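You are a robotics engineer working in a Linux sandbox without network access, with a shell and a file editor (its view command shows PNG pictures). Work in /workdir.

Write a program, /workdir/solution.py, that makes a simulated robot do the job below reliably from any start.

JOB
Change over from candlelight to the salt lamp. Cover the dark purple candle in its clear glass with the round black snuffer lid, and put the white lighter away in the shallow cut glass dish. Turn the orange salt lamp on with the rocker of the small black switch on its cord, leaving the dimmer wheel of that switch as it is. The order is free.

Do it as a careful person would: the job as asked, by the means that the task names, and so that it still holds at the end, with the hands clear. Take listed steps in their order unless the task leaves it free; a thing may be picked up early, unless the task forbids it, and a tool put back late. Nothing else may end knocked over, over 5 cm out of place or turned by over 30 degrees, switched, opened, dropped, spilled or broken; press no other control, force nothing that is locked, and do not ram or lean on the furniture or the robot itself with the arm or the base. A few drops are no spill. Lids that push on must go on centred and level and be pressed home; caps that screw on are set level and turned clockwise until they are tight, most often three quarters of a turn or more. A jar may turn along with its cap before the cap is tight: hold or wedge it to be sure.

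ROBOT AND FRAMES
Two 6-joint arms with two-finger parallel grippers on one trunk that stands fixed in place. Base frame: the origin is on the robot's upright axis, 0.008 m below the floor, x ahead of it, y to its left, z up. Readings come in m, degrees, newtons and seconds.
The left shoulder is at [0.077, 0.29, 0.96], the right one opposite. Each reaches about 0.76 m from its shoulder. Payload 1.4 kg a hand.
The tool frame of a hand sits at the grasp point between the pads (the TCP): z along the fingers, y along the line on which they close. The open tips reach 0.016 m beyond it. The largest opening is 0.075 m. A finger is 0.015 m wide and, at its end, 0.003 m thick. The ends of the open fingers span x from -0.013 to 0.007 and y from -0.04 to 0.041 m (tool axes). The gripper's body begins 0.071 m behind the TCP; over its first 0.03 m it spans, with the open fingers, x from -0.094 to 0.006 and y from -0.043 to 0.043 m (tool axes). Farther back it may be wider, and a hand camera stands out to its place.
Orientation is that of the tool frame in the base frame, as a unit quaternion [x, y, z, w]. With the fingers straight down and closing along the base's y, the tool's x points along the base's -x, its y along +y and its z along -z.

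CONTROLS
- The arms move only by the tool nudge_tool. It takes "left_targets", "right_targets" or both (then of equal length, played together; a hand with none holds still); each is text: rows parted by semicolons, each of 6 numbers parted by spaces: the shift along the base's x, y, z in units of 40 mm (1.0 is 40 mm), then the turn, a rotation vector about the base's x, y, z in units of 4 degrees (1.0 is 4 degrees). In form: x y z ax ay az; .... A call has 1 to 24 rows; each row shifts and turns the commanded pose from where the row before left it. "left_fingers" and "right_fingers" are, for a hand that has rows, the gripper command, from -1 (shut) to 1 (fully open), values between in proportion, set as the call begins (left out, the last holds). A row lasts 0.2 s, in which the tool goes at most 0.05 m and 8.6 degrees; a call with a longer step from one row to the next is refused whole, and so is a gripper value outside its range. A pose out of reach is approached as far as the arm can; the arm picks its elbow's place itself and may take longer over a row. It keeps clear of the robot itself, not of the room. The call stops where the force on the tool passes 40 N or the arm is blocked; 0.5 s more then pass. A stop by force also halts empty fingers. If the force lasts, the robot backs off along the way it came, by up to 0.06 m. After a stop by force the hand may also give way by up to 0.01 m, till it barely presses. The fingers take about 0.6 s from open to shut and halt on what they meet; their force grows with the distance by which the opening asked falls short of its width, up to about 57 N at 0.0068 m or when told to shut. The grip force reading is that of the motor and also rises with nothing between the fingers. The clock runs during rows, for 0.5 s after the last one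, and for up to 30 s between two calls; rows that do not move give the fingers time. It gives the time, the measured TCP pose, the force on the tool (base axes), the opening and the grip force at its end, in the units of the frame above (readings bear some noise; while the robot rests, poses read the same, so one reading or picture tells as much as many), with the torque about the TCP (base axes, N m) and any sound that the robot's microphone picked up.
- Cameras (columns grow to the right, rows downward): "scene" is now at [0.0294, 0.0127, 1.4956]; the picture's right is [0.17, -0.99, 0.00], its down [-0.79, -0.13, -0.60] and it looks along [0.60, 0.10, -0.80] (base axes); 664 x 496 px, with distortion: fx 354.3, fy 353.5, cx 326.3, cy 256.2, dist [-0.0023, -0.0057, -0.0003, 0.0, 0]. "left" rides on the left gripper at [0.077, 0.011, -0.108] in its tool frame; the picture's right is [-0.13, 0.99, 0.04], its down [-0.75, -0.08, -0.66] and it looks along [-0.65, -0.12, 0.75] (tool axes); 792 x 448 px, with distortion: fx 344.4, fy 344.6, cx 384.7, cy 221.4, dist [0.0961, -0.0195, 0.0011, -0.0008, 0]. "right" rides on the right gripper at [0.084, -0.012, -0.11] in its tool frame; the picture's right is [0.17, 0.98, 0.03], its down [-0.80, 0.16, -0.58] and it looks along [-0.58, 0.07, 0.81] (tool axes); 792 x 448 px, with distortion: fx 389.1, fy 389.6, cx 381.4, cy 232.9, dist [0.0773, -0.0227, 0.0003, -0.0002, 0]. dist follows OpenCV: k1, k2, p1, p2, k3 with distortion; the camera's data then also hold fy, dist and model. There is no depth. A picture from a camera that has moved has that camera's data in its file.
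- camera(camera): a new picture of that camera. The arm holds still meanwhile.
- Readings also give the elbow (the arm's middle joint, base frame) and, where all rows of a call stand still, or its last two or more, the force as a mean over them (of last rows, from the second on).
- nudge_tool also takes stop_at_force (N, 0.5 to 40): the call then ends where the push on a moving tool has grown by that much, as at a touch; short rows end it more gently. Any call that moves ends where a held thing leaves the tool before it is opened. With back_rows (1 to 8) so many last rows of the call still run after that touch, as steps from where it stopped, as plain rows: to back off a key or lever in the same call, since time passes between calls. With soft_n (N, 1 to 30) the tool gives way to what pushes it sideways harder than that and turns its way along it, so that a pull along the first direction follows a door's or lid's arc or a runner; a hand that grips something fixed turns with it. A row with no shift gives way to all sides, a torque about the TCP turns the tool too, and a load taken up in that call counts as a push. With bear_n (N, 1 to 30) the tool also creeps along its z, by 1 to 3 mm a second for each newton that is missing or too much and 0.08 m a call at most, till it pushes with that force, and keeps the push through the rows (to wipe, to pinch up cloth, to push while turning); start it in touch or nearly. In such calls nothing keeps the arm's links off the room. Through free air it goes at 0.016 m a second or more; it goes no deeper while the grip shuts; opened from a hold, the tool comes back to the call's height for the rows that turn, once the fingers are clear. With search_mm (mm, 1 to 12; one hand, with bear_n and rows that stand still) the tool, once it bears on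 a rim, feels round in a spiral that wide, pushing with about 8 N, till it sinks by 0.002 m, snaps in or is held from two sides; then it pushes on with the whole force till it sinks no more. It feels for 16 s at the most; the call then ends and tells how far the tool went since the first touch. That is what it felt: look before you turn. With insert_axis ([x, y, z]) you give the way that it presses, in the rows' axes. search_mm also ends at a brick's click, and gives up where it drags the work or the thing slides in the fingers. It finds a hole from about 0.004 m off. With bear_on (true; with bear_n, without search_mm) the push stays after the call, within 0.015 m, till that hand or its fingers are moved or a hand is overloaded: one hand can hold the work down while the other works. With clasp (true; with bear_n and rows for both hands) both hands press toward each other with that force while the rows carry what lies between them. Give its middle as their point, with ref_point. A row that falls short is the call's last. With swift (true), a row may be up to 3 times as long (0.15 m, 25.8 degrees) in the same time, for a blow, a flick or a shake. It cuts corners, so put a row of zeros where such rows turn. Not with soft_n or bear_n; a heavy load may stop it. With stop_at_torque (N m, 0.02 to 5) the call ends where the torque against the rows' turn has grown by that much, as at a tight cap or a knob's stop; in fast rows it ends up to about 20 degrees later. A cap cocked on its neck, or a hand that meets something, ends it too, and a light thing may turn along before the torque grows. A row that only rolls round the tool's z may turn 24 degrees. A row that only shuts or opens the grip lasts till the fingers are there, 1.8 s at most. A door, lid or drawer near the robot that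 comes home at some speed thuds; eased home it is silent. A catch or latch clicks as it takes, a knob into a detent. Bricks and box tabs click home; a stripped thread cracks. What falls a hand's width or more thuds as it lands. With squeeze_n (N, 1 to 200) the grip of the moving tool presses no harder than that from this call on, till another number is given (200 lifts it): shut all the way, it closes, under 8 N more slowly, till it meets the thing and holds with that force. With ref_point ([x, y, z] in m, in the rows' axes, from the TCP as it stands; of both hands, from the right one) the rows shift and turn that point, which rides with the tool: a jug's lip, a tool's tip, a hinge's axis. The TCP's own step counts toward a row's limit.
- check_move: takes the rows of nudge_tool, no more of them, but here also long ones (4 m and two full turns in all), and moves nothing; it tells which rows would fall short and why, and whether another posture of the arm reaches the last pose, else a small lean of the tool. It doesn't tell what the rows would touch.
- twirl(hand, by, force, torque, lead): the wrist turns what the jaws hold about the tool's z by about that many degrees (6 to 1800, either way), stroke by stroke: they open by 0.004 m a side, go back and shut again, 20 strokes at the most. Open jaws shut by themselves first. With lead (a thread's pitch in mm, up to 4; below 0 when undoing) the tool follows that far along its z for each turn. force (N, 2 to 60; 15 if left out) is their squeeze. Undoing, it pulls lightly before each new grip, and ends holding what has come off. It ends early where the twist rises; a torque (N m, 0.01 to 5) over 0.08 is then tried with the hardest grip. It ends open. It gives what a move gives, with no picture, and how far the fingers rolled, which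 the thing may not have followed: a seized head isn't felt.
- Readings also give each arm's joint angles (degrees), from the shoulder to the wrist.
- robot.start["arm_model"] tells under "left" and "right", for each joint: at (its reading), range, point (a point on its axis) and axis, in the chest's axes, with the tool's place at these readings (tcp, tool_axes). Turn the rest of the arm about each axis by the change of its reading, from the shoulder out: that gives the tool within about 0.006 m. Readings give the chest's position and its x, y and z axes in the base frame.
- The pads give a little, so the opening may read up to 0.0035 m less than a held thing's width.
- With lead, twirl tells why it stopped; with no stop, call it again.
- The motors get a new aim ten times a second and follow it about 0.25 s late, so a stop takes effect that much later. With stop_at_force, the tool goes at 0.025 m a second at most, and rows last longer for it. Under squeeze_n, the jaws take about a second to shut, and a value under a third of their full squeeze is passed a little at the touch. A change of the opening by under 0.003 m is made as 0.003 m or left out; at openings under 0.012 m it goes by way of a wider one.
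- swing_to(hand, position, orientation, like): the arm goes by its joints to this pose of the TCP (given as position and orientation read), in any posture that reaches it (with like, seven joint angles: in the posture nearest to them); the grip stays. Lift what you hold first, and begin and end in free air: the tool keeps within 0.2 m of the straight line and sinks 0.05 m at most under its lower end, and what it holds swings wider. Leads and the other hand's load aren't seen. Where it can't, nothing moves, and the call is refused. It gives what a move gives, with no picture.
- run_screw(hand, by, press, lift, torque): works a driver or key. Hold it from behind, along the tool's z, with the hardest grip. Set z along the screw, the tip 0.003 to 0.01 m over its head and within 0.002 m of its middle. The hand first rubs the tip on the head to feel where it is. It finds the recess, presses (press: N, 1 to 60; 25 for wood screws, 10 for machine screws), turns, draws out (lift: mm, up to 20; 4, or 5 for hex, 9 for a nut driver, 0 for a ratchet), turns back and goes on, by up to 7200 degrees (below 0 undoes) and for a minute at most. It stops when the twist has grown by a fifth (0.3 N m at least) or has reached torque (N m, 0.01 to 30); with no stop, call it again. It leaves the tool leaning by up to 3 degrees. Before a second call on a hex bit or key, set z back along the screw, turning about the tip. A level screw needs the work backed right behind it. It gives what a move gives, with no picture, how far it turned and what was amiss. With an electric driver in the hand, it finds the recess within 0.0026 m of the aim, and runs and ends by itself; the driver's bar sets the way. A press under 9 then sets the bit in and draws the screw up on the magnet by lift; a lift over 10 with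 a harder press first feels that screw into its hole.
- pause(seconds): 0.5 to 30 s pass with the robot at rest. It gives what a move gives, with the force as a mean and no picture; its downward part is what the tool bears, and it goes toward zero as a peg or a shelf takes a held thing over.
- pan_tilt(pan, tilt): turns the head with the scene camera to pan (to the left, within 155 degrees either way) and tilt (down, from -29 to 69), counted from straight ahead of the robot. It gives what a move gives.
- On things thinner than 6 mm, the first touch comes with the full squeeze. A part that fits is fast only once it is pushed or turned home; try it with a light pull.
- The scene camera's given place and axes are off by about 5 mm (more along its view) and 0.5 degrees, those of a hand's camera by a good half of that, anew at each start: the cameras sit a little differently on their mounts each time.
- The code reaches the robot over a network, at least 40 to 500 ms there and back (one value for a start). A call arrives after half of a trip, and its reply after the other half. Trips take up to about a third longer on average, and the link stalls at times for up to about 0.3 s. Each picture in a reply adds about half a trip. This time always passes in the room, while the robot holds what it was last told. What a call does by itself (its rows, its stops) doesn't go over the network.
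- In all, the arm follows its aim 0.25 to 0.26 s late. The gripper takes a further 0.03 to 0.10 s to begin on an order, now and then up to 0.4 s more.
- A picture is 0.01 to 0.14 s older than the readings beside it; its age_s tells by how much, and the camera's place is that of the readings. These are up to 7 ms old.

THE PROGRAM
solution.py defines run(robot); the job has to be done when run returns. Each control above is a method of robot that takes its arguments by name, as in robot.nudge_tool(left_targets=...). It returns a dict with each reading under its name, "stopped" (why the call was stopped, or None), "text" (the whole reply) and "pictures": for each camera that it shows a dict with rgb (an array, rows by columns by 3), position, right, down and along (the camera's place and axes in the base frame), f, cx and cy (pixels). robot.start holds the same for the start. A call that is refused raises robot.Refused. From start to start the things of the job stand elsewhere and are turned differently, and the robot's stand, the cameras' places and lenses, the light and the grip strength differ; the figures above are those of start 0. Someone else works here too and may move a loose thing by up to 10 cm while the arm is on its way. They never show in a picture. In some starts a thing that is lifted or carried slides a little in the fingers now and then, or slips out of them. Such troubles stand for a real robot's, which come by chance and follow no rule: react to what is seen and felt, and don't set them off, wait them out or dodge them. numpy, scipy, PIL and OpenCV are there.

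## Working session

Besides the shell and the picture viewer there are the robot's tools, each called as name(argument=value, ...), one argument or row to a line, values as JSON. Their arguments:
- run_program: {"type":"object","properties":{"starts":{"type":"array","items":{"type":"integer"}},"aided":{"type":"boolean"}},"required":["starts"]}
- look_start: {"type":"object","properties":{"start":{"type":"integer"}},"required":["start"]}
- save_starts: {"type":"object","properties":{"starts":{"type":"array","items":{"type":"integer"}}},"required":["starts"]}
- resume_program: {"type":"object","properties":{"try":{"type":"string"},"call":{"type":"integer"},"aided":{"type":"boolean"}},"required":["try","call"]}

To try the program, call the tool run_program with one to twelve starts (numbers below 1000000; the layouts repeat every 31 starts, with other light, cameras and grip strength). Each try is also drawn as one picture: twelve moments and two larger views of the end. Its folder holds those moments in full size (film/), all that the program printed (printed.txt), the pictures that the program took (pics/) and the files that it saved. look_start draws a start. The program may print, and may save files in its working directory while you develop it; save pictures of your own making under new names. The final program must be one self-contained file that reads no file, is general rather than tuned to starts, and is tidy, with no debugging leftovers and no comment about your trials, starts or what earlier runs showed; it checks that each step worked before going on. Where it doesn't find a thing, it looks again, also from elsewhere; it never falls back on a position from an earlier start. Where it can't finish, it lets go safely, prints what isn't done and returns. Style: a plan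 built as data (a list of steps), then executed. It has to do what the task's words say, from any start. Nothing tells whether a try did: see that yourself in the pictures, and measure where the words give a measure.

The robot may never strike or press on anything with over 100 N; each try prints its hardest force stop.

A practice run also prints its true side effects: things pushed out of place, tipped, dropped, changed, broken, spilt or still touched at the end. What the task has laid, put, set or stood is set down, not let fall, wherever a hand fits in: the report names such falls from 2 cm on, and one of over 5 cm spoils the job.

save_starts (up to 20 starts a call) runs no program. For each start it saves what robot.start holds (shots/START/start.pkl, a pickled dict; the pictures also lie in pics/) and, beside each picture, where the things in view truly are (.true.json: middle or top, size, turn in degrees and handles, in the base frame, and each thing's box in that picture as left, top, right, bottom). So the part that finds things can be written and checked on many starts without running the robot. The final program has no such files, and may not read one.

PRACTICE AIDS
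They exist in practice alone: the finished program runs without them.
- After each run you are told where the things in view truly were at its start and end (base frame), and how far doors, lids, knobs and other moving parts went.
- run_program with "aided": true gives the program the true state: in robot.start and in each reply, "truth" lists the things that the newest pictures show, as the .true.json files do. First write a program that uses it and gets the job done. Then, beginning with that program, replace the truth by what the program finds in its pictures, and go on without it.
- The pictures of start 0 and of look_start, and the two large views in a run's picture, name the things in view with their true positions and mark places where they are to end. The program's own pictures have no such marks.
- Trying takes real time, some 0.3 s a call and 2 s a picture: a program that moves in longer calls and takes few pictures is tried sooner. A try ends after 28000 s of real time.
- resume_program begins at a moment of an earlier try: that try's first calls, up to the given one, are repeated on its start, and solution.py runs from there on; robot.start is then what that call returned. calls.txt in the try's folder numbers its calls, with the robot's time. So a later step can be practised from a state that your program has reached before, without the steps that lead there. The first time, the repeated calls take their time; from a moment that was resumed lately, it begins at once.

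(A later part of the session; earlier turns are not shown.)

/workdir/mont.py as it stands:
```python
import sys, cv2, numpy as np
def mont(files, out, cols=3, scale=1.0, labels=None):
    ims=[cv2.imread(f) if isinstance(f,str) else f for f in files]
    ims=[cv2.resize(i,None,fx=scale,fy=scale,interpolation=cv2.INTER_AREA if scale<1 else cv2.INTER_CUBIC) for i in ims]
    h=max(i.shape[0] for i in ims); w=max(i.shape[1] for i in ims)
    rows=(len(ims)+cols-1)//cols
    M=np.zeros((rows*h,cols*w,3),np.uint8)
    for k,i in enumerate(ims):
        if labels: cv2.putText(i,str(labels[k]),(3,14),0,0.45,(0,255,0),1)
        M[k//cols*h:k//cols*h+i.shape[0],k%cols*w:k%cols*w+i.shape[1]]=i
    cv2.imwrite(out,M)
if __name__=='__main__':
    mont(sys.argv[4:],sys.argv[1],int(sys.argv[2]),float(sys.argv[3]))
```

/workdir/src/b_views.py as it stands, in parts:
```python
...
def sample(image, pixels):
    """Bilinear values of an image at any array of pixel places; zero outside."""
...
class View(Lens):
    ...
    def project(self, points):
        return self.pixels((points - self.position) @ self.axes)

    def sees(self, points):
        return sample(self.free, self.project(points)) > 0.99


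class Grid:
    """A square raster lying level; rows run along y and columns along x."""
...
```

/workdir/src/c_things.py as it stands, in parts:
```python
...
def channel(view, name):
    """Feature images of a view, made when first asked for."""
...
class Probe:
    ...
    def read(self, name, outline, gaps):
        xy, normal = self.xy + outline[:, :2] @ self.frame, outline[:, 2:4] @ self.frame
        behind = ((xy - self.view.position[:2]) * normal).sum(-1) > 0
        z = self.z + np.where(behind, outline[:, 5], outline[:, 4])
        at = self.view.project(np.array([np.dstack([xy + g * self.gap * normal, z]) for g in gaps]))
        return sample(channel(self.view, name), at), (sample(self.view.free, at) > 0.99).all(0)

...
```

```bash
cd /workdir && cat src/c_things.py && cat dev/lib.py dev/t3.py dev/t5.py
```

```text
# ---------------------------------------------------------------------------
# Finding the things by their outlines. A pose is (x, y, yaw in degrees).
# ---------------------------------------------------------------------------

LID_RADIUS, LID_HEIGHT, KNOB_RADIUS = 0.032, 0.026, 0.008
GLASS_RADIUS, GLASS_HEIGHT, WAX_RADIUS, WAX_HEIGHT = 0.029, 0.076, 0.026, 0.05
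LIGHTER_SIZE, LIGHTER_NECK = np.array([0.08, 0.022, 0.0115]), 0.024
DISH_HALF, DISH_HEIGHT = 0.041, 0.022
SWITCH_SIZE, DIAL_PLACE, DIAL_TOP = np.array([0.062, 0.024, 0.014]), 0.015, 0.019
LAMP_RADIUS, LAMP_HEIGHT = 0.052, 0.19


def ring(radius, low, high, count=24, uprights=0):
    """Outline rows (x, y, normal, low, high) of a cylinder; x points away from the camera."""
    normals = heading(np.arange(count) * 360 / count + 180 / count)[:, :2]
    rows = [[*(radius * n), *n, low, high] for n in normals]
    rows += [[0, s * radius, 0, s, z, z] for s in (1, -1)
             for z in np.linspace(low, high, uprights + 2)[1:-1]]
    return np.array(rows)


def flanks(x0, x1, half, low, high, count):
    return np.array([[x, s * half, 0, s, low, high] for s in (1, -1)
                     for x in np.linspace(x0, x1, 2 * count + 1)[1::2]])


def end_face(x, sign, ys, low, high):
    return np.array([[x, y, sign, 0, low, high] for y in ys])


def square(half, low, high, count=7):
    two = flanks(-half, half, half, low, high, count)
    return np.r_[two, two[:, [1, 0, 3, 2, 4, 5]]]


def channel(view, name):
    """Feature images of a view, made when first asked for."""
    if name not in view.channels:
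        red, green, blue = np.moveaxis(np.log(blur(view.rgb, 0.7) + 12), 2, 0)
        light = np.log(view.light + 12)
        view.channels.update(red=red, blue=blue, white=blue - 0.4 * red,
                             orange=blur(red - green, 1.5),
                             grain=np.log(blur(abs(light - blur(light, 1.3)), 1.2) + 0.008))
    return view.channels[name]


class Probe:
    """Reads one view along the outlines of a thing, at many poses at once."""

    def __init__(self, view, poses, z, fine, is_round):
        self.view, self.z, self.fine = view, z, fine
        self.xy = poses[:, None, :2].astype(np.float32)
        sight = np.c_[poses[:, :2], np.full(len(poses), z)] - view.position
        pixel = norm(sight) / view.focal[0] / np.sqrt(np.maximum(-unit(sight)[:, 2], 0.05))
        self.weight = 1 / np.maximum(pixel, 0.0005)
        self.gap = np.maximum(1.3 * pixel, 0.001 if fine else 0.0035)[:, None, None]
        yaw = bearing(sight) if is_round else poses[:, 2]
        self.frame = turn(2, -yaw)[:, :2, :2].astype(np.float32)

    def read(self, name, outline, gaps):
        xy, normal = self.xy + outline[:, :2] @ self.frame, outline[:, 2:4] @ self.frame
        behind = ((xy - self.view.position[:2]) * normal).sum(-1) > 0
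        z = self.z + np.where(behind, outline[:, 5], outline[:, 4])
        at = self.view.project(np.array([np.dstack([xy + g * self.gap * normal, z]) for g in gaps]))
        return sample(channel(self.view, name), at), (sample(self.view.free, at) > 0.99).all(0)

    def tally(self, contrast, seen):
        """Weighted sum of the softly limited contrasts, and the sum of the weights."""
        value = np.tanh(contrast * (0.5 if self.fine else 1))
        return np.array([(value * seen).mean(1), seen.mean(1)]) * self.weight

    def step(self, name, outline, rise, width=1):
        """The channel rises by about `rise` from inside the outline to outside."""
        (inside, outside), seen = self.read(name, outline, (-width, width))
        return self.tally((outside - inside) / rise, seen)

    def line(self, name, outline, depth):
        """The outline is a thin dark line wherever it shows against something bright."""
        (inside, on, outside), seen = self.read(name, outline, (-1.3, 0, 1.3))
        return self.tally(np.maximum(np.minimum(inside, outside) - on, 0) / depth, seen)

    def filled(self, name, inner, outline, rise):
        """The channel is lower at the inner points than round the outline."""
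        (inside,), seen = self.read(name, inner, (0,))
        (outside,), _ = self.read(name, outline, (2,))
        return self.tally((np.median(outside, 1)[:, None] - inside) / rise, seen)


def lid_cues(probe):
    edge = ring(LID_RADIUS, 0.0005, 0.003)
    return [probe.step("red", edge, 0.5),
            probe.filled("red", ring(0.016, 0.005, 0.005, 8), edge, 0.5)]


def candle_cues(probe):
    wax = ring(WAX_RADIUS, 0.006, WAX_HEIGHT, 20, 4)
    rim = probe.line("red", ring(GLASS_RADIUS - 0.0008, GLASS_HEIGHT, GLASS_HEIGHT, 32), 0.2)
    edge = probe.step("red", wax, 0.5)
    return [edge + rim * [[1], [0]] * (1 if probe.fine else 0.2),
            probe.filled("red", ring(0.012, 0.015, 0.04, 8), wax, 0.5)]


def lighter_cues(probe):
    end, half, top = LIGHTER_SIZE * [0.5, 0.5, 0.9]
    across = (-0.006, 0, 0.006)
    head = np.r_[flanks(LIGHTER_NECK, end, half, 0.002, top, 3), end_face(end, 1, across, 0.002, top)]
    body = np.r_[flanks(-end, LIGHTER_NECK, half, 0.004, top, 7), end_face(-end, -1, across, 0.004, top)]
    return [probe.step("red", head, 0.6),
            probe.step("blue", end_face(LIGHTER_NECK, -1, across, top, top), 0.6),
            probe.step("white", body, -0.2)]


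def dish_cues(probe):
    rim = square(DISH_HALF, DISH_HEIGHT - 0.004, DISH_HEIGHT)
    wall = square(DISH_HALF - 0.005, 0.015, 0.015)
    return [probe.step("grain", rim, -0.5, 1.6), probe.filled("grain", wall, rim, -0.5),
            probe.filled("red", wall, rim, 0.15)]


def switch_cues(probe):
    end, half, top = SWITCH_SIZE * [0.5, 0.5, 0.9]
    beside_cord = (-0.009, -0.007, 0.007, 0.009)
    sides = flanks(-end, end, half, 0.002, top, 7)
    ends = np.r_[end_face(end, 1, beside_cord, 0.002, top), end_face(-end, -1, beside_cord, 0.002, top)]
    return [probe.step("red", sides, 0.5), probe.step("red", ends, 0.5),
            probe.filled("red", flanks(-end, end, 0.003, top, top, 4), sides, 0.4)]


def lamp_cues(probe):
    edge = ring(LAMP_RADIUS - 0.004, 0.01, LAMP_HEIGHT - 0.04, 16, 6)
    return [probe.step("orange", edge, -0.25, 3),
            probe.filled("orange", ring(0.025, 0.03, 0.13, 8, 4), edge, -0.25)]


class Kind:
    """How a thing shows: its cues, its symmetry, and the blob by which to look for it."""

    def __init__(self, cues, period, least, blob, sign, size, height, lead=0.0):
        self.cues, self.period, self.least = cues, period, least
        self.blob, self.sign, self.size, self.height, self.lead = blob, sign, size, height, lead


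KINDS = {
    "lamp": Kind(lamp_cues, 0, 0.4, "orange", 1, 0.035, 0.08),
    "candle": Kind(candle_cues, 0, 0.6, "red", -1, 0.018, 0.028),
    "lid": Kind(lid_cues, 0, 0.7, "red", -1, 0.018, 0.003),
    "dish": Kind(dish_cues, 90, 0.4, "grain", 1, 0.028, 0.015),
    "lighter": Kind(lighter_cues, 360, 0.45, "red", -1, 0.006, 0.008, 0.032),
    "switch": Kind(switch_cues, 180, 0.55, "red", -1, 0.011, 0.008),
}


def rate(kind, views, poses, z, fine=False):
    """How well the views bear out each pose, from 0 to about 1."""
    sums = sum(np.array(kind.cues(Probe(v, poses, z, fine, not kind.period))) for v in views)
    cues = np.maximum(sums[:, 0] / (sums[:, 1] + 15), 0.01)
    return np.exp(np.log(cues).mean(0))


def pose_spread(kind, reach, steps, swing, turns):
    shifts = np.linspace(-reach, reach, steps)
    return np.stack(mesh(shifts, shifts, np.linspace(-swing, swing, turns) if kind.period else [0]), 1)


def blob_seeds(kind, views, centre, radius, z):
    grid = Grid(centre, radius + 2 * kind.size, 0.003)
    points, total, count = grid.at(z + kind.height), 0, 0.5
    for view in views:
        seen = view.sees(points)
        flat = sample(channel(view, kind.blob), view.project(points)) * seen
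        near, far = (blur(flat, s / grid.cell) / (blur(seen, s / grid.cell) + 1e-6)
                     for s in (kind.size, 1.7 * kind.size))
        total, count = total + kind.sign * (near - far) * seen, count + seen
    response = total / count
    peaks = (response == ndimage.maximum_filter(response, 7)) & (response > 0)
    peaks &= norm(grid.xy - centre[:2]) < radius + kind.lead
    return grid.xy[peaks][np.argsort(-response[peaks])][:int(6 + 70 * radius)]


def refine(kind, views, pose, z):
    for reach, swing in ((0.003, 6), (0.0015, 3), (0.0006, 1.2)):
        poses = pose + pose_spread(kind, reach, 7, swing, 5)
        pose = poses[rate(kind, views, poses, z, True).argmax()]
    return pose


def candidates(name, views, centre, radius, z):
    """The likeliest poses of a thing round a place, best first, as (score, pose)."""
    kind = KINDS[name]
    yaws = np.arange(0, kind.period or 1, 15)
    seeds = blob_seeds(kind, views, centre, radius, z)
    if not len(seeds):
        return []
    poses = np.array([np.c_[seed - kind.lead * heading(yaws)[:, :2], yaws] for seed in seeds])
    steps = 3 if kind.lead else 7
    for spread, keep in ((pose_spread(kind, 0.7 * kind.size, steps, 0, 1), 8),
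                         (pose_spread(kind, 0.006, 5, 10, 5), 4),
                         (pose_spread(kind, 0.003, 5, 4, 3), 4)):
        poses = (poses[:, :, None] + spread).reshape(len(poses), -1, 3)
        scores = rate(kind, views, poses.reshape(-1, 3), z).reshape(len(poses), -1)
        order = np.argsort(-scores.max(1))[:keep]
        poses, scores = poses[order, scores.argmax(1)[order]][:, None], scores.max(1)[order]
    return list(zip(scores, poses[:, 0]))


import glob,pickle,sys,time,os
sys.path.insert(0,'/workdir')
from mont import mont
for f in sorted(glob.glob('/workdir/src/*.py')): exec(compile(open(f).read(),f,'exec'))
np.set_printoptions(precision=4,suppress=True,linewidth=170)
def readq(r,side):
    j=r[side+'_joint angles']; sg=1 if side=='right' else -1
    return np.array([sg*j[0],j[1],j[3],j[4],sg*(90-j[5]),sg*j[6]])
def load_survey(run):
    L=pickle.load(open(run+'/log.pkl','rb')); T={}
    for r in L: T.update({t['name']:t for t in r['truth']})
    cams={s:HandCamera(L[0],s) for s in SIDES}
    V=[View(r['cam'],r['pictures'][r['cam']],readq(r,r['cam']) if r['cam']!='scene' else None) for r in L if r['tag'] in('centred','survey')]
    cal=Calibration(.761)
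    for s in SIDES:
        vs=[v for v in V if v.camera==s]
        if vs: cal.pin_fingers(s,cams[s],vs)
        for v in vs: v.free=cams[s].unmasked(.075)
    c=np.mean([T[n]['centre'] for n in ('candle snuffer lid','glass candle','lighter','cut glass dish')],0)
    return L,T,V,cal,c
def ortho(v,g,z):
    at=v.project(g.at(z)); return sample(v.rgb,at)[...,::-1].astype(np.float32),sample(v.free,at)>.99
def median_ortho(V,g,z):
    O=[ortho(v,g,z) for v in V]
    A=np.array([np.where(m[...,None],o,np.nan) for o,m in O])
    import warnings; warnings.simplefilter('ignore')
    return np.nan_to_num(np.nanmean(A,0)).astype(np.uint8)
exec(open('dev/lib.py').read())
ims=[]
for run in sys.argv[1:]:
    t=time.time(); L,T,V,cal,c=load_survey(run); t1=time.time()
    cal.add(V,c,.3,SURVEY_STAGES)
    print(run,'t %.1f %.1f'%(t1-t,time.time()-t1),'table %.4f'%cal.table,T['glass candle']['foot_top_z'][0],len(cal.matches),cal.support)
    for k,f in cal.fix.items():
        if abs(f).max()>0: print('   ',k,f[:6].round(1),(f[6:12]*1000).round(1),f[12:].round(2))
    print('    play',np.array([v.play for v in V[1:]]).std(0).round(2))
    g=Grid(c,.28,.001); im=median_ortho(V[1:],g,cal.table+.002)
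    for n in ('candle snuffer lid','glass candle','lighter','cut glass dish','salt lamp switch'): cv2.drawMarker(im,tuple(map(int,g.index(np.array(T[n]['centre'])))),(0,255,0),0,8)
    ims.append(im); pickle.dump((T,V,cal,c),open(run+'/cal.pkl','wb'))
mont(ims,'v/a.png',2,1.2)
exec(open('dev/lib.py').read())
NAMES=dict(lamp='salt lamp',candle='glass candle',lid='candle snuffer lid',dish='cut glass dish',lighter='lighter',switch='cord switch')
def truepose(T,n):
    if n in('switch','lamp'):
        if 'salt lamp switch' not in T: return None
        t=T['salt lamp switch']; a=np.array(t['axis'][:2]); u=np.array([-a[1],a[0]]); o=np.array(t['pivot'][:2])
        return np.r_[o+.016*u,bearing(u)] if n=='switch' else np.r_[o+.103*a+.0*u,0]
    t=T[NAMES[n]]; return np.r_[t['centre'][:2],t['yaw']]
def check(T,V,c,rad,z,tol=.012):
    out=''
    for n,k in KINDS.items():
        tp=truepose(T,n)
        if tp is None: continue
        t=time.time(); C=candidates(n,V,c,rad,z)
        good=[(s,p) for s,p in C if norm(p[:2]-tp[:2])<tol*(2 if n=='lamp' else 1)]; bad=[(s,p) for s,p in C if norm(p[:2]-tp[:2])>=.03]
        if good:
            p=refine(k,V,good[0][1],z); e=(p-tp)
            out+=' %s %.2f/%.2f (%3.0f %3.0f %s)'%(n[:3],good[0][0],bad[0][0] if bad else 0,e[0]*1000,e[1]*1000,'%2.0f'%wrap(e[2],k.period) if k.period else '')
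        else: out+=' %s MISS/%.2f'%(n[:3],bad[0][0] if bad else 0)
    return out
if __name__=='__main__':
  for run in sys.argv[1:]:
    T,V,cal,c=pickle.load(open(run+'/cal.pkl','rb'))
    for v in V: v.channels={}
    t=time.time(); print(run[-8:],check(T,V,c,.35,cal.table),'%.1fs'%(time.time()-t))
    v=V[0]; v.position,v.axes=v.given; t=time.time(); print('   scene',check(T,[v],c,.6,.761,.025),'%.1fs'%(time.time()-t))
```

```bash
cd /workdir && cat dev/survey0.py && cat dev/feas.py && cat mont.py
```

```text
import pickle,time
def finger_outline(opening):
    w=opening/2
    one=np.array([[-.03,w,-.066],[.003,w,.016],[.003,w+.003,.016],[.005,w+.008,-.035],[.006,w+.024,-.06],[0,w+.03,-.09]])
    return [one,one*[1,-1,1],np.array([[.007,-.07,-.06],[.007,.07,-.06],[.007,.07,-.1],[.007,-.07,-.1]])]
def pix(p,c):
    x,y=c[...,0]/np.maximum(c[...,2],1e-3),c[...,1]/np.maximum(c[...,2],1e-3)
    r=np.minimum(x*x+y*y,2.5); g=1+p['dist'][0]*r+p['dist'][1]*r*r
    return np.stack([p['f']*x*g+p['cx'],p['fy']*y*g+p['cy']],-1)
LOG=[]
class Bot:
    def __init__(s,robot): s.robot=robot; s.r=dict(robot.start); s.keep('start')
    def keep(s,tag,**kw):
        r=dict(s.r); r['tag']=tag; r['pictures']={k:dict(v) for k,v in r['pictures'].items()}; r.update(kw); r['wall']=time.time(); LOG.append(r)
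    def q(s,side):
        j=s.r[side+'_joint angles']; sg=1 if side=='right' else -1
        return np.array([sg*j[0],j[1],j[3],j[4],sg*(90-j[5]),sg*j[6]])
    def joints(s,side,q2):
        q=s.q(side)
        for n in range(1,200):
            p,R=forward(side,np.linspace(q,q2,n+1)); d=np.diff(p,axis=0); w=rotvec(R[1:]@R[:-1].transpose(0,2,1))
            if norm(d).max()<.048 and norm(w).max()<8.4: break
        rows=np.r_[np.c_[d/.04,w/4],np.zeros((1,6))]
        for i in range(0,len(rows),24):
            s.r.update(s.robot.nudge_tool(**{side+'_targets':'; '.join(' '.join('%.4f'%v for v in r) for r in rows[i:i+24])}))
            if s.r['stopped']: print(s.r['stopped']); break
        if abs(s.q(side)-q2).max()>6: print('off',(s.q(side)-q2).round(),q2.round())
    def shot(s,cam,tag='',**kw):
        s.r.update(s.robot.camera(camera=cam)); s.keep(tag,cam=cam,**kw)
    def truth(s): return {t['name']:t for t in s.r['truth']}
    def park(s,side):
        s.joints(side,FOLDED+[s.q(side)[0],0,0,0,0,0]); p,R=forward(side,FOLDED+[95 if side=='left' else -95,0,0,0,0,0])
        s.r.update(s.robot.swing_to(hand=side,position=p.tolist(),orientation=Rotation.from_matrix(R).as_quat().tolist()))
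def survey_poses(st,side,targets,n=6):
    pic=st['pictures'][side]; R0=Rotation.from_quat(st[side+'_orientation']).as_matrix()
    mp=R0.T@(pic['position']-st[side+'_position']); mR=R0.T@np.array([pic['right'],pic['down'],pic['along']]).T
    H,W=pic['rgb'].shape[:2]; free=np.ones((H,W),np.uint8)
    for poly in finger_outline(.075): cv2.fillPoly(free,[pix(pic,(poly-mp)@mR).astype(np.int32)],0)
    free[[0,-1]]=0; free[:,[0,-1]]=0
    free=np.clip(cv2.distanceTransform(free,cv2.DIST_L2,3)/60,0,1)
    rng=np.random.default_rng(0); c=targets.mean(0); az=bearing(c-ARM_BASE[side])
    q=rng.uniform([az-30,0,30,10,-35,-100],[az+30,75,120,84,35,100],(30000,6))
    p,R=forward(side,q); cam=p+R@mp
    ok=(p[:,2]>c[2]+.25)&(cam[:,2]>c[2]+.27)&((p+R@[-.094,0,-.07])[:,2]>c[2]+.27)&(norm((p-c)[:,:2])<.3)&(norm((p-ARM_BASE[side])[:,:2])<norm((c-ARM_BASE[side])[:2])+.03)
    q,p,R,cam=q[ok],p[ok],R[ok],cam[ok]
    d=targets[None]-cam[:,None]; u=pix(pic,d@(R@mR)); dist=norm(d)
    vis=free[np.clip(u[...,1],0,H-1).astype(int),np.clip(u[...,0],0,W-1).astype(int)]*(.33/dist)*np.sqrt(-d[...,2]/dist)
    seen=np.zeros(len(targets)); novel=np.ones(len(q)); out=[]
    for k in range(n):
        i=((vis/(.5+seen)).sum(1)*novel).argmax(); out.append(q[i]); seen+=vis[i]
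        novel*=1-np.exp(-(norm(cam-cam[i])/.09)**2)
        novel*=1-.5*np.exp(-((q[:,5]-q[i,5])/35)**2)
    return sorted(out,key=lambda q:q[5])
def run(robot):
    b=Bot(robot)
    try: main(b)
    finally: pickle.dump(LOG,open('log.pkl','wb'))
def main(b):
    T=b.truth()
    b.park('left'); b.park('right')
    b.shot('scene','first'); T.update(b.truth())
    P=np.array([T[n]['centre'] for n in ('candle snuffer lid','glass candle','lighter','cut glass dish','salt lamp switch') if n in T]); P[:,2]=.762
    c=P.mean(0)
    b.r.update(b.robot.pan_tilt(pan=float(bearing(c)),tilt=50)); b.shot('scene','centred')
    for side in SIDES:
        if norm((c-ARM_BASE[side])[:2])>.76: continue
        b.joints(side,FOLDED+[bearing(c-ARM_BASE[side]),0,0,0,0,0])
        for q in survey_poses(LOG[0],side,P):
            b.joints(side,q); b.shot(side,'survey')
        if side=='left': b.joints(side,FOLDED+[b.q(side)[0]+20,0,0,0,0,0])
import json,glob,pickle,os,sys,numpy as np
from scipy.spatial.transform import Rotation as Rot
np.set_printoptions(precision=3,suppress=True,linewidth=160)
BASE={'left':np.array([0.06,0.3,0.96]),'right':np.array([0.06,-0.3,0.96])}
L1,L2=0.264,np.hypot(.245,.06); OFF=np.arctan2(.06,.245)
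def ik(side,p,R,maxreach=0.512):
    x,z=R[...,0],R[...,2]
    w=p-0.1663*z-0.044*x-BASE[side]
    a=np.arctan2(w[...,1],w[...,0]); c,s=np.cos(a),np.sin(a)
    loc=lambda v:np.stack([c*v[...,0]+s*v[...,1],-s*v[...,0]+c*v[...,1],v[...,2]+0*c],-1)
    zl,xl=loc(z),loc(x)
    psi=np.arcsin(zl[...,1]); phi=np.arctan2(-zl[...,2],zl[...,0])
    r=np.hypot(w[...,0],w[...,1])-0.02-0.074*np.cos(phi); h=w[...,2]+0.074*np.sin(phi)
    d=np.hypot(r,h)
    bend=np.arccos(np.clip((d*d-L1*L1-L2*L2)/(2*L1*L2),-1,1))
    up=np.arctan2(h,r)+np.arctan2(L2*np.sin(bend),L1+L2*np.cos(bend))
    q2=np.pi/2-up; q3=bend+OFF; q4=phi-(q2+q3-np.pi/2)
    dn=np.stack([-np.sin(phi),0*phi,-np.cos(phi)],-1)
    roll=np.arctan2((np.cross(dn,xl)*zl).sum(-1),(dn*xl).sum(-1))
    q=np.degrees(np.stack([a,q2,q3,q4,psi,roll],-1))
    ok=(d<maxreach)&(abs(q[...,3])<85)&(abs(q[...,4])<80)&(abs(q[...,5])<115)&(q[...,1]<115)
    return ok,q,d
def hand(w):
    P=[]
    for z,x0,x1 in [(0.016,-.006,.004),(0,-.013,.007),(-.02,-.025,.006),(-.045,-.045,.006),(-.071,-.075,.006)]:
        for x in np.linspace(x0,x1,3):
            for s in(-1,1): P.append([x,s*(w/2+.003),z,0])
    nf=len(P)
    for x in (-.084,-.044,-.004):
        for y in(-.033,0,.033): P.append([x,y,-.081,.01])
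    for z in(-.11,-.14,-.17): P.append([-.044,0,z,.035])
    P.append([.088,0,-.117,.024]); P.append([.04,0,-.115,.01])
    return np.array(P)
def clear(p,R,w,obs,tz):
    H=hand(w); X=p[...,None,:]+np.einsum('nij,kj->nki',R,H[:,:3])
    c=(X[...,2]-tz-H[:,3])[:,12:].min(1)
    for (ox,oy,r,h) in obs:
        dr=np.hypot(X[...,0]-ox,X[...,1]-oy)-r; dz=X[...,2]-tz-h
        d=np.where((dr>0)&(dz>0),np.hypot(dr,dz),np.maximum(dr,dz))-H[:,3]
        c=np.minimum(c,d.min(1))
    return c
def layout(s):
    d={};lips={}
    for k in (s,s+31,s+62):
      for f in glob.glob(f'shots/{k}/pics/*.true.json'):
        for t in json.load(open(f))['things']:
            d[t['name']]=t
            if 'lipstick' in t['name']: lips[tuple(np.round(t['centre'][:2],2))]=t
    obs={f'lip{i}':(*t['centre'][:2],.011,.072) for i,t in enumerate(lips.values())}
    if 'salt lamp switch' in d:
        t=d['salt lamp switch']; o=np.array(t['pivot'][:2]); a=np.array(t['axis'][:2]); u=np.array([-a[1],a[0]])
        obs['lamp']=(*(o+.103*a+.02*u),.057,.193); obs['brush']=(*(o+.218*a+.14*u),.046,.2)
    obs['candle']=(*d['glass candle']['centre'][:2],.029,.076)
    obs['lid']=(*d['candle snuffer lid']['centre'][:2],.02,.026)
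    obs['dish']=(*d['cut glass dish']['centre'][:2],.05,.022)
    return d,obs,d['lighter']['foot_top_z'][0]
def grid(azs,gs,ts):
    A,G,T=[v.ravel() for v in np.meshgrid(azs,gs,ts,indexing='ij')]
    R=(Rot.from_euler('ZXY',np.c_[A,G,-T],degrees=True)).as_matrix()@np.diag([-1.,1,-1])
    return A,G,T,R
if __name__=='__main__':
  for s in range(31):
    d,obs,tz=layout(s); L=d['lighter']; c=np.array(L['centre']); yaw=L['yaw']; u=np.array([np.cos(np.radians(yaw)),np.sin(np.radians(yaw)),0])
    out=f'{s:2d}'
    for side in BASE:
        v=c-BASE[side]; r=np.hypot(*v[:2]); rel=(yaw-np.degrees(np.arctan2(v[1],v[0]))+90)%180-90
        rr=lambda n:np.hypot(*(np.array(d[n]['centre'])-BASE[side])[:2])
        best=(1e9,)
        for mis in(-30,-15,0,15,30):
          A,G,T,R=grid([yaw+mis,yaw+mis+180],np.arange(-25,26,5),np.arange(-60,61,2.5))
          for off in(-.025,-.012,0,.012,.025):
            p=c+u*off-R[...,2]*.008; p[:,2]=tz+.004-R[:,2,2]*.016
            ok,q,dd=ik(side,p,R); cl=clear(p,R,.04,obs.values(),tz)
            cost=abs(mis)+abs(G)*1.5+abs(T)*.2+abs(off)*500+np.where(ok&(cl>.006),0,1e9)
            i=cost.argmin()
            if cost[i]<best[0]: best=(cost[i],f'mis{mis:3d} g{G[i]:3d} t{T[i]:3.0f} off{off:6.3f}')
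        out+=f" | {side[0]} lid{rr('candle snuffer lid'):.2f} can{rr('glass candle'):.2f} dish{rr('cut glass dish'):.2f} lg{r:.2f} rel{rel:4.0f} "+(best[1] if len(best)>1 else '-'*26)
    print(out)
import sys, cv2, numpy as np
def mont(files, out, cols=3, scale=1.0, labels=None):
    ims=[cv2.imread(f) if isinstance(f,str) else f for f in files]
    ims=[cv2.resize(i,None,fx=scale,fy=scale,interpolation=cv2.INTER_AREA if scale<1 else cv2.INTER_CUBIC) for i in ims]
    h=max(i.shape[0] for i in ims); w=max(i.shape[1] for i in ims)
    rows=(len(ims)+cols-1)//cols
    M=np.zeros((rows*h,cols*w,3),np.uint8)
    for k,i in enumerate(ims):
        if labels: cv2.putText(i,str(labels[k]),(3,14),0,0.45,(0,255,0),1)
        M[k//cols*h:k//cols*h+i.shape[0],k%cols*w:k%cols*w+i.shape[1]]=i
    cv2.imwrite(out,M)
if __name__=='__main__':
    mont(sys.argv[4:],sys.argv[1],int(sys.argv[2]),float(sys.argv[3]))
```

View /workdir/start0/pics/000_scene.png

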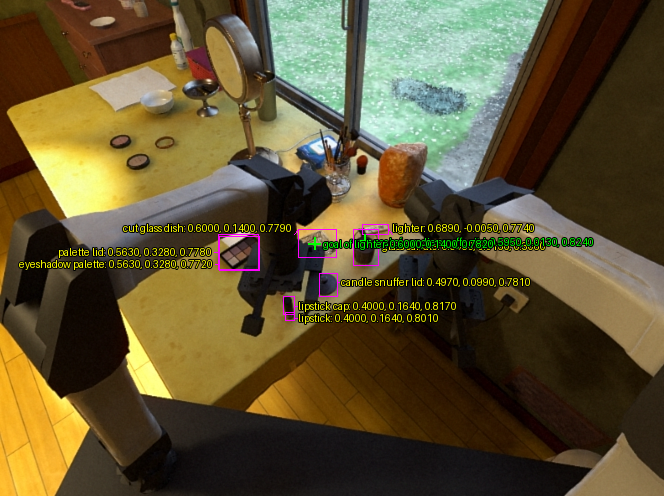

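```bash
cd /workdir && python3 dev/t3.py runs/007_start0 runs/007_start1 runs/007_start5 runs/007_start7 && python3 dev/feas.py
```

```text
runs/007_start0 t 0.4 5.4 table 0.7609 0.768 6483 [745 262 342 223 297 238 258 266 133 278 309 255 344]
    left [ 0.8  0.5  0.5  0.2 -0.3 -2.1] [-2.9 -3.4 -0.8  3.6 -1.3  3.5] [-0.11 -0.12 -0.21]
    right [ 0.5  0.8  0.3 -3.9 -0.  -1.3] [-14.4  -4.2   2.6   0.1   2.4   2.4] [-0.02  0.07  0.09]
    scene [0. 0. 0. 0. 0. 0.] [ 0.   0.   0.  -0.4 -0.8  3.1] [-0.1  -0.02  0.24]
    play [0.06 0.01 0.01 0.04 0.03 0.04]
runs/007_start1 t 0.2 1.7 table 0.7511 0.754 1875 [323 114 217 237 229 173 163]
    right [ 0.4  0.3  0.3  1.4 -0.9 -2.1] [ 7.  -1.5  0.  -1.3  2.3  3. ] [-0.3   0.02  0.05]
    scene [0. 0. 0. 0. 0. 0.] [ 0.   0.   0.   0.2  0.3 -1. ] [-0.18  0.49 -0.18]
    play [0.08 0.01 0.01 0.03 0.05 0.01]
runs/007_start5 t 0.3 5.4 table 0.7434 0.755 5533 [618 198 276 301 179 165 185 167  98 163 247 186 229]
    left [ 0.6  0.6  0.5  0.3 -1.7  2. ] [-0.   2.1 -2.6 -2.3 -0.2  0.2] [-0.15 -0.07  0.1 ]
    right [ 0.2  1.6  0.  -2.5  0.7  0.6] [-10.1  -5.5   4.5  -0.5  -1.2  -2.3] [-0.16  0.08  0.05]
    scene [0. 0. 0. 0. 0. 0.] [ 0.   0.   0.  -0.1 -0.4  2. ] [-0.55  0.14 -0.09]
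    play [0.09 0.01 0.01 0.03 0.06 0.05]
runs/007_start7 t 0.2 1.6 table 0.7669 0.77 1547 [297 101 143 171  79 142 115]
    left [ 0.3 -0.4  0.1 -2.9  1.2  0.7] [-8.5 -4.1 -0.9 -2.2 -1.3  3.7] [ 0.28 -0.02  0.06]
    scene [0. 0. 0. 0. 0. 0.] [ 0.   0.   0.   0.2 -0.5  1.2] [ 0.13 -0.14  0.29]
    play [0.1  0.01 0.01 0.04 0.06 0.01]
 0 | l lid0.48 can0.61 dish0.56 lg0.70 rel -41 -------------------------- | r lid0.59 can0.62 dish0.70 lg0.69 rel  88 --------------------------
 1 | l lid0.71 can0.87 dish0.81 lg0.93 rel  -9 -------------------------- | r lid0.37 can0.44 dish0.50 lg0.52 rel -46 mis  0 g  0 t 20 off 0.000
 2 | l lid0.48 can0.68 dish0.56 lg0.65 rel -48 mis  0 g 10 t 45 off 0.000 | r lid0.53 can0.64 dish0.67 lg0.72 rel  80 --------------------------
 3 | l lid0.53 can0.69 dish0.60 lg0.70 rel -25 mis  0 g 20 t 40 off-0.025 | r lid0.52 can0.59 dish0.64 lg0.66 rel -78 mis 15 g-25 t-22 off 0.000
 4 | l lid0.55 can0.67 dish0.59 lg0.74 rel -63 -------------------------- | r lid0.51 can0.56 dish0.64 lg0.68 rel  67 mis-15 g-25 t 45 off-0.025
 5 | l lid0.59 can0.57 dish0.50 lg0.72 rel -26 -------------------------- | r lid0.77 can0.64 dish0.67 lg0.79 rel -73 --------------------------
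 6 | l lid0.52 can0.60 dish0.64 lg0.71 rel  -4 -------------------------- | r lid0.55 can0.57 dish0.67 lg0.59 rel -58 mis 15 g  0 t 32 off 0.000
 7 | l lid0.30 can0.50 dish0.34 lg0.40 rel  41 mis  0 g  0 t  0 off 0.000 | r lid0.78 can0.91 dish0.87 lg0.87 rel   4 --------------------------
 8 | l lid0.57 can0.68 dish0.54 lg0.66 rel  -9 mis  0 g  0 t 38 off-0.012 | r lid0.70 can0.63 dish0.61 lg0.67 rel -62 mis  0 g-25 t-18 off-0.025
 9 | l lid0.53 can0.70 dish0.59 lg0.73 rel  -1 -------------------------- | r lid0.55 can0.60 dish0.68 lg0.70 rel -51 --------------------------
10 | l lid0.76 can0.86 dish0.70 lg0.86 rel  62 -------------------------- | r lid0.41 can0.42 dish0.28 lg0.36 rel  28 mis  0 g  0 t  0 off 0.000
11 | l lid0.36 can0.45 dish0.49 lg0.57 rel  56 mis  0 g  0 t 28 off 0.000 | r lid0.62 can0.60 dish0.73 lg0.70 rel   0 mis  0 g  0 t 45 off-0.025
12 | l lid0.48 can0.59 dish0.54 lg0.70 rel  68 -------------------------- | r lid0.53 can0.54 dish0.64 lg0.69 rel  16 mis  0 g  0 t 45 off-0.025
13 | l lid0.48 can0.70 dish0.54 lg0.61 rel  79 mis  0 g 20 t  0 off 0.000 | r lid0.55 can0.67 dish0.66 lg0.63 rel  21 mis  0 g  0 t 38 off 0.000
14 | l lid0.54 can0.60 dish0.49 lg0.66 rel -76 mis 15 g-20 t-32 off 0.000 | r lid0.73 can0.62 dish0.64 lg0.71 rel  52 --------------------------
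15 | l lid0.57 can0.67 dish0.56 lg0.71 rel -26 -------------------------- | r lid0.48 can0.55 dish0.60 lg0.62 rel -79 --------------------------
16 | l lid0.56 can0.70 dish0.56 lg0.68 rel -87 mis 30 g-25 t-35 off 0.000 | r lid0.68 can0.61 dish0.57 lg0.72 rel  42 --------------------------
17 | l lid0.50 can0.60 dish0.57 lg0.70 rel -14 -------------------------- | r lid0.63 can0.67 dish0.76 lg0.75 rel -63 --------------------------
18 | l lid0.52 can0.70 dish0.62 lg0.78 rel  84 -------------------------- | r lid0.52 can0.57 dish0.62 lg0.70 rel  37 mis  0 g-25 t 45 off 0.000
19 | l lid0.67 can0.82 dish0.78 lg0.87 rel  88 -------------------------- | r lid0.37 can0.41 dish0.52 lg0.55 rel  44 mis  0 g  0 t 20 off 0.000
20 | l lid0.80 can0.89 dish0.75 lg0.94 rel  70 -------------------------- | r lid0.37 can0.34 dish0.26 lg0.44 rel  41 mis  0 g  0 t  0 off 0.000
21 | l lid0.58 can0.68 dish0.60 lg0.70 rel -65 -------------------------- | r lid0.49 can0.55 dish0.65 lg0.62 rel  62 mis  0 g-25 t 12 off 0.000
22 | l lid0.52 can0.66 dish0.57 lg0.69 rel -20 mis-30 g 20 t 40 off-0.025 | r lid0.57 can0.66 dish0.68 lg0.72 rel -70 --------------------------
23 | l lid0.49 can0.60 dish0.53 lg0.69 rel -63 mis 15 g 20 t 45 off-0.025 | r lid0.53 can0.58 dish0.65 lg0.69 rel  66 mis-15 g-20 t 45 off 0.025
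24 | l lid0.54 can0.70 dish0.62 lg0.74 rel  39 -------------------------- | r lid0.56 can0.62 dish0.68 lg0.71 rel  -9 --------------------------
25 | l lid0.50 can0.61 dish0.63 lg0.70 rel  37 -------------------------- | r lid0.57 can0.60 dish0.72 lg0.69 rel -14 --------------------------
26 | l lid0.55 can0.71 dish0.62 lg0.75 rel -34 -------------------------- | r lid0.55 can0.59 dish0.67 lg0.72 rel -82 --------------------------
27 | l lid0.27 can0.46 dish0.36 lg0.39 rel -67 mis  0 g  0 t  0 off 0.000 | r lid0.73 can0.87 dish0.89 lg0.82 rel  71 --------------------------
28 | l lid0.56 can0.73 dish0.65 lg0.79 rel  71 -------------------------- | r lid0.53 can0.64 dish0.68 lg0.66 rel  24 mis  0 g  0 t 45 off 0.000
29 | l lid0.33 can0.47 dish0.33 lg0.41 rel  57 mis  0 g  0 t  0 off 0.000 | r lid0.77 can0.88 dish0.85 lg0.85 rel  16 --------------------------
30 | l lid0.64 can0.63 dish0.55 lg0.74 rel   1 -------------------------- | r lid0.72 can0.59 dish0.58 lg0.73 rel -47 --------------------------
```

View /workdir/v/a.png

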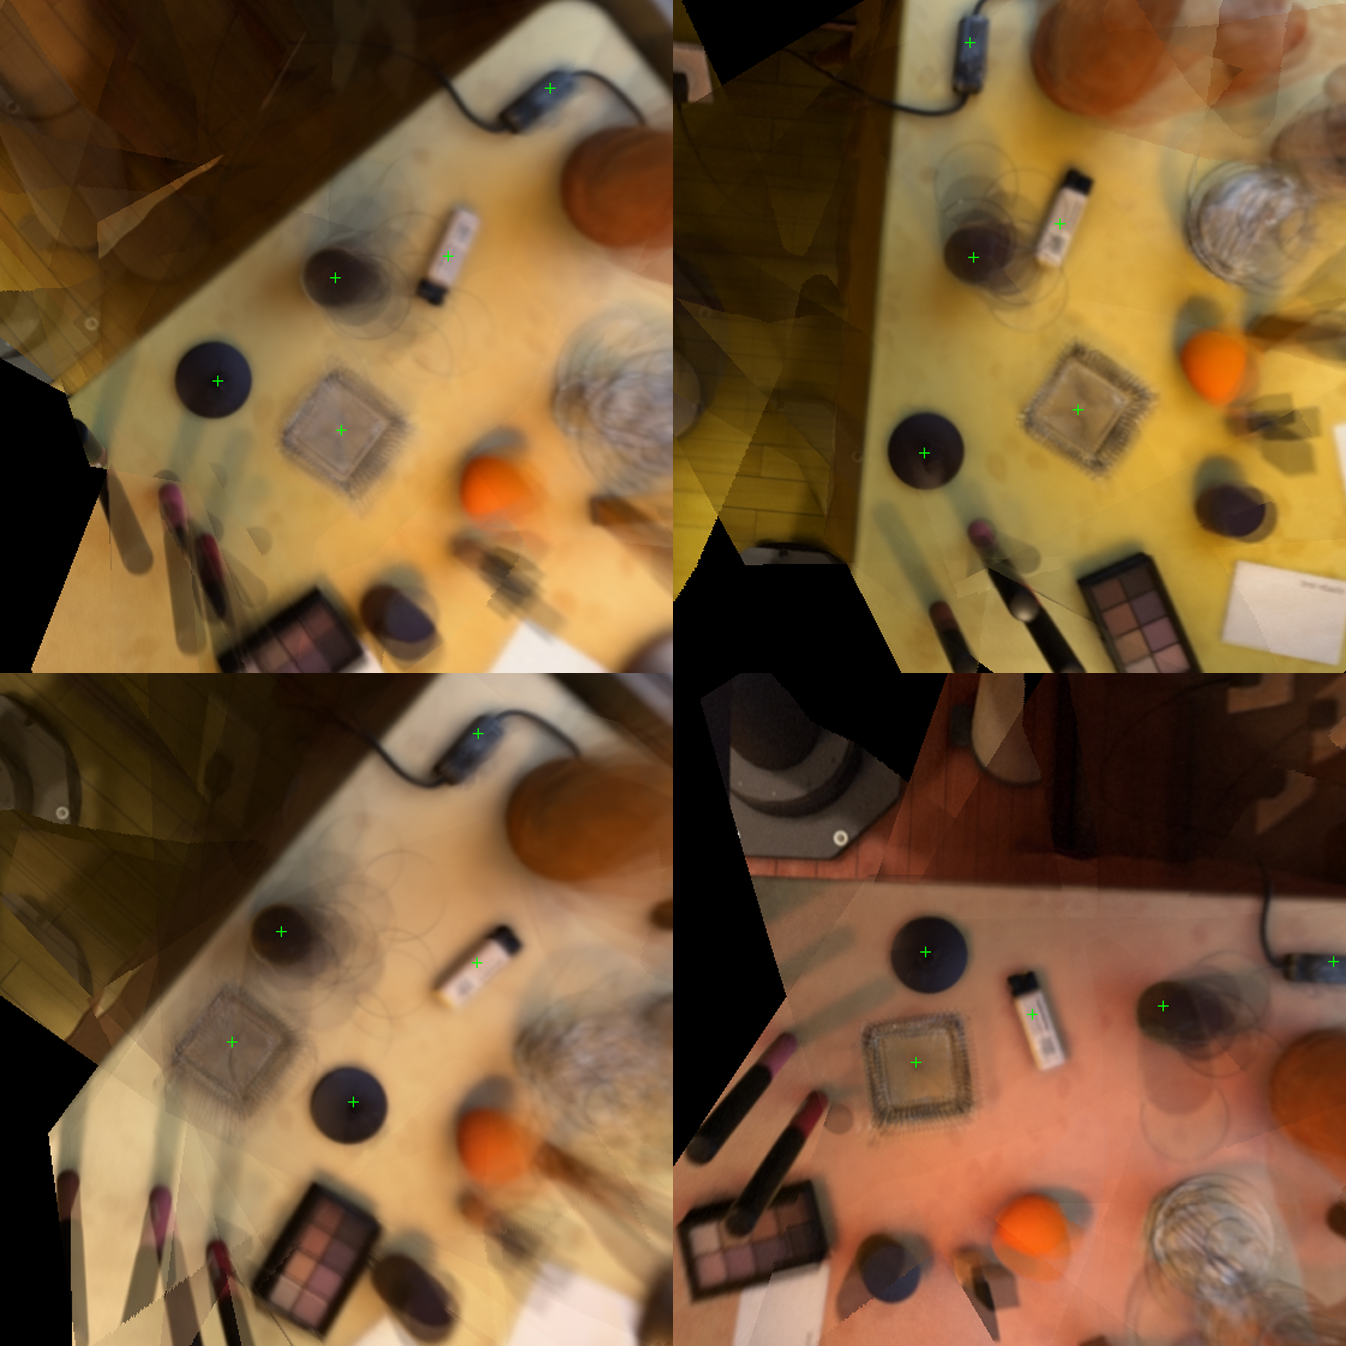

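```bash
cd /workdir && cat > dev/t6.py <<'EOF'
exec(open('dev/t5.py').read().split("if __name__")[0])
ims=[]
for run in sys.argv[1:]:
    T,V,cal,c=pickle.load(open(run+'/cal.pkl','rb'))
    z=cal.table
    for v in V: v.channels={}
    for v in (V[0],V[2],V[-1]):
        g=Grid(c,.15,.005); P=g.at(z); ok=v.sees(P); at=v.project(P)
        red,orange,grain=(channel(v,n) for n in('red','orange','grain'))
        r,o,gr=(sample(a,at)[ok] for a in(red,orange,grain))
        b=r>np.median(r)
        cloth=(red>np.median(r)-.55)&(orange<np.median(o[b])+.3)&(grain<np.median(gr[b])+.6)
        im=v.rgb[...,::-1].copy(); im[cloth]=im[cloth]*.6+np.array([100,100,0])
        ims.append(im)
mont(ims,'v/a.png',3,.62)
EOF
python3 dev/t6.py runs/007_start{0,1,5,7}
```

```text
(no output)
```

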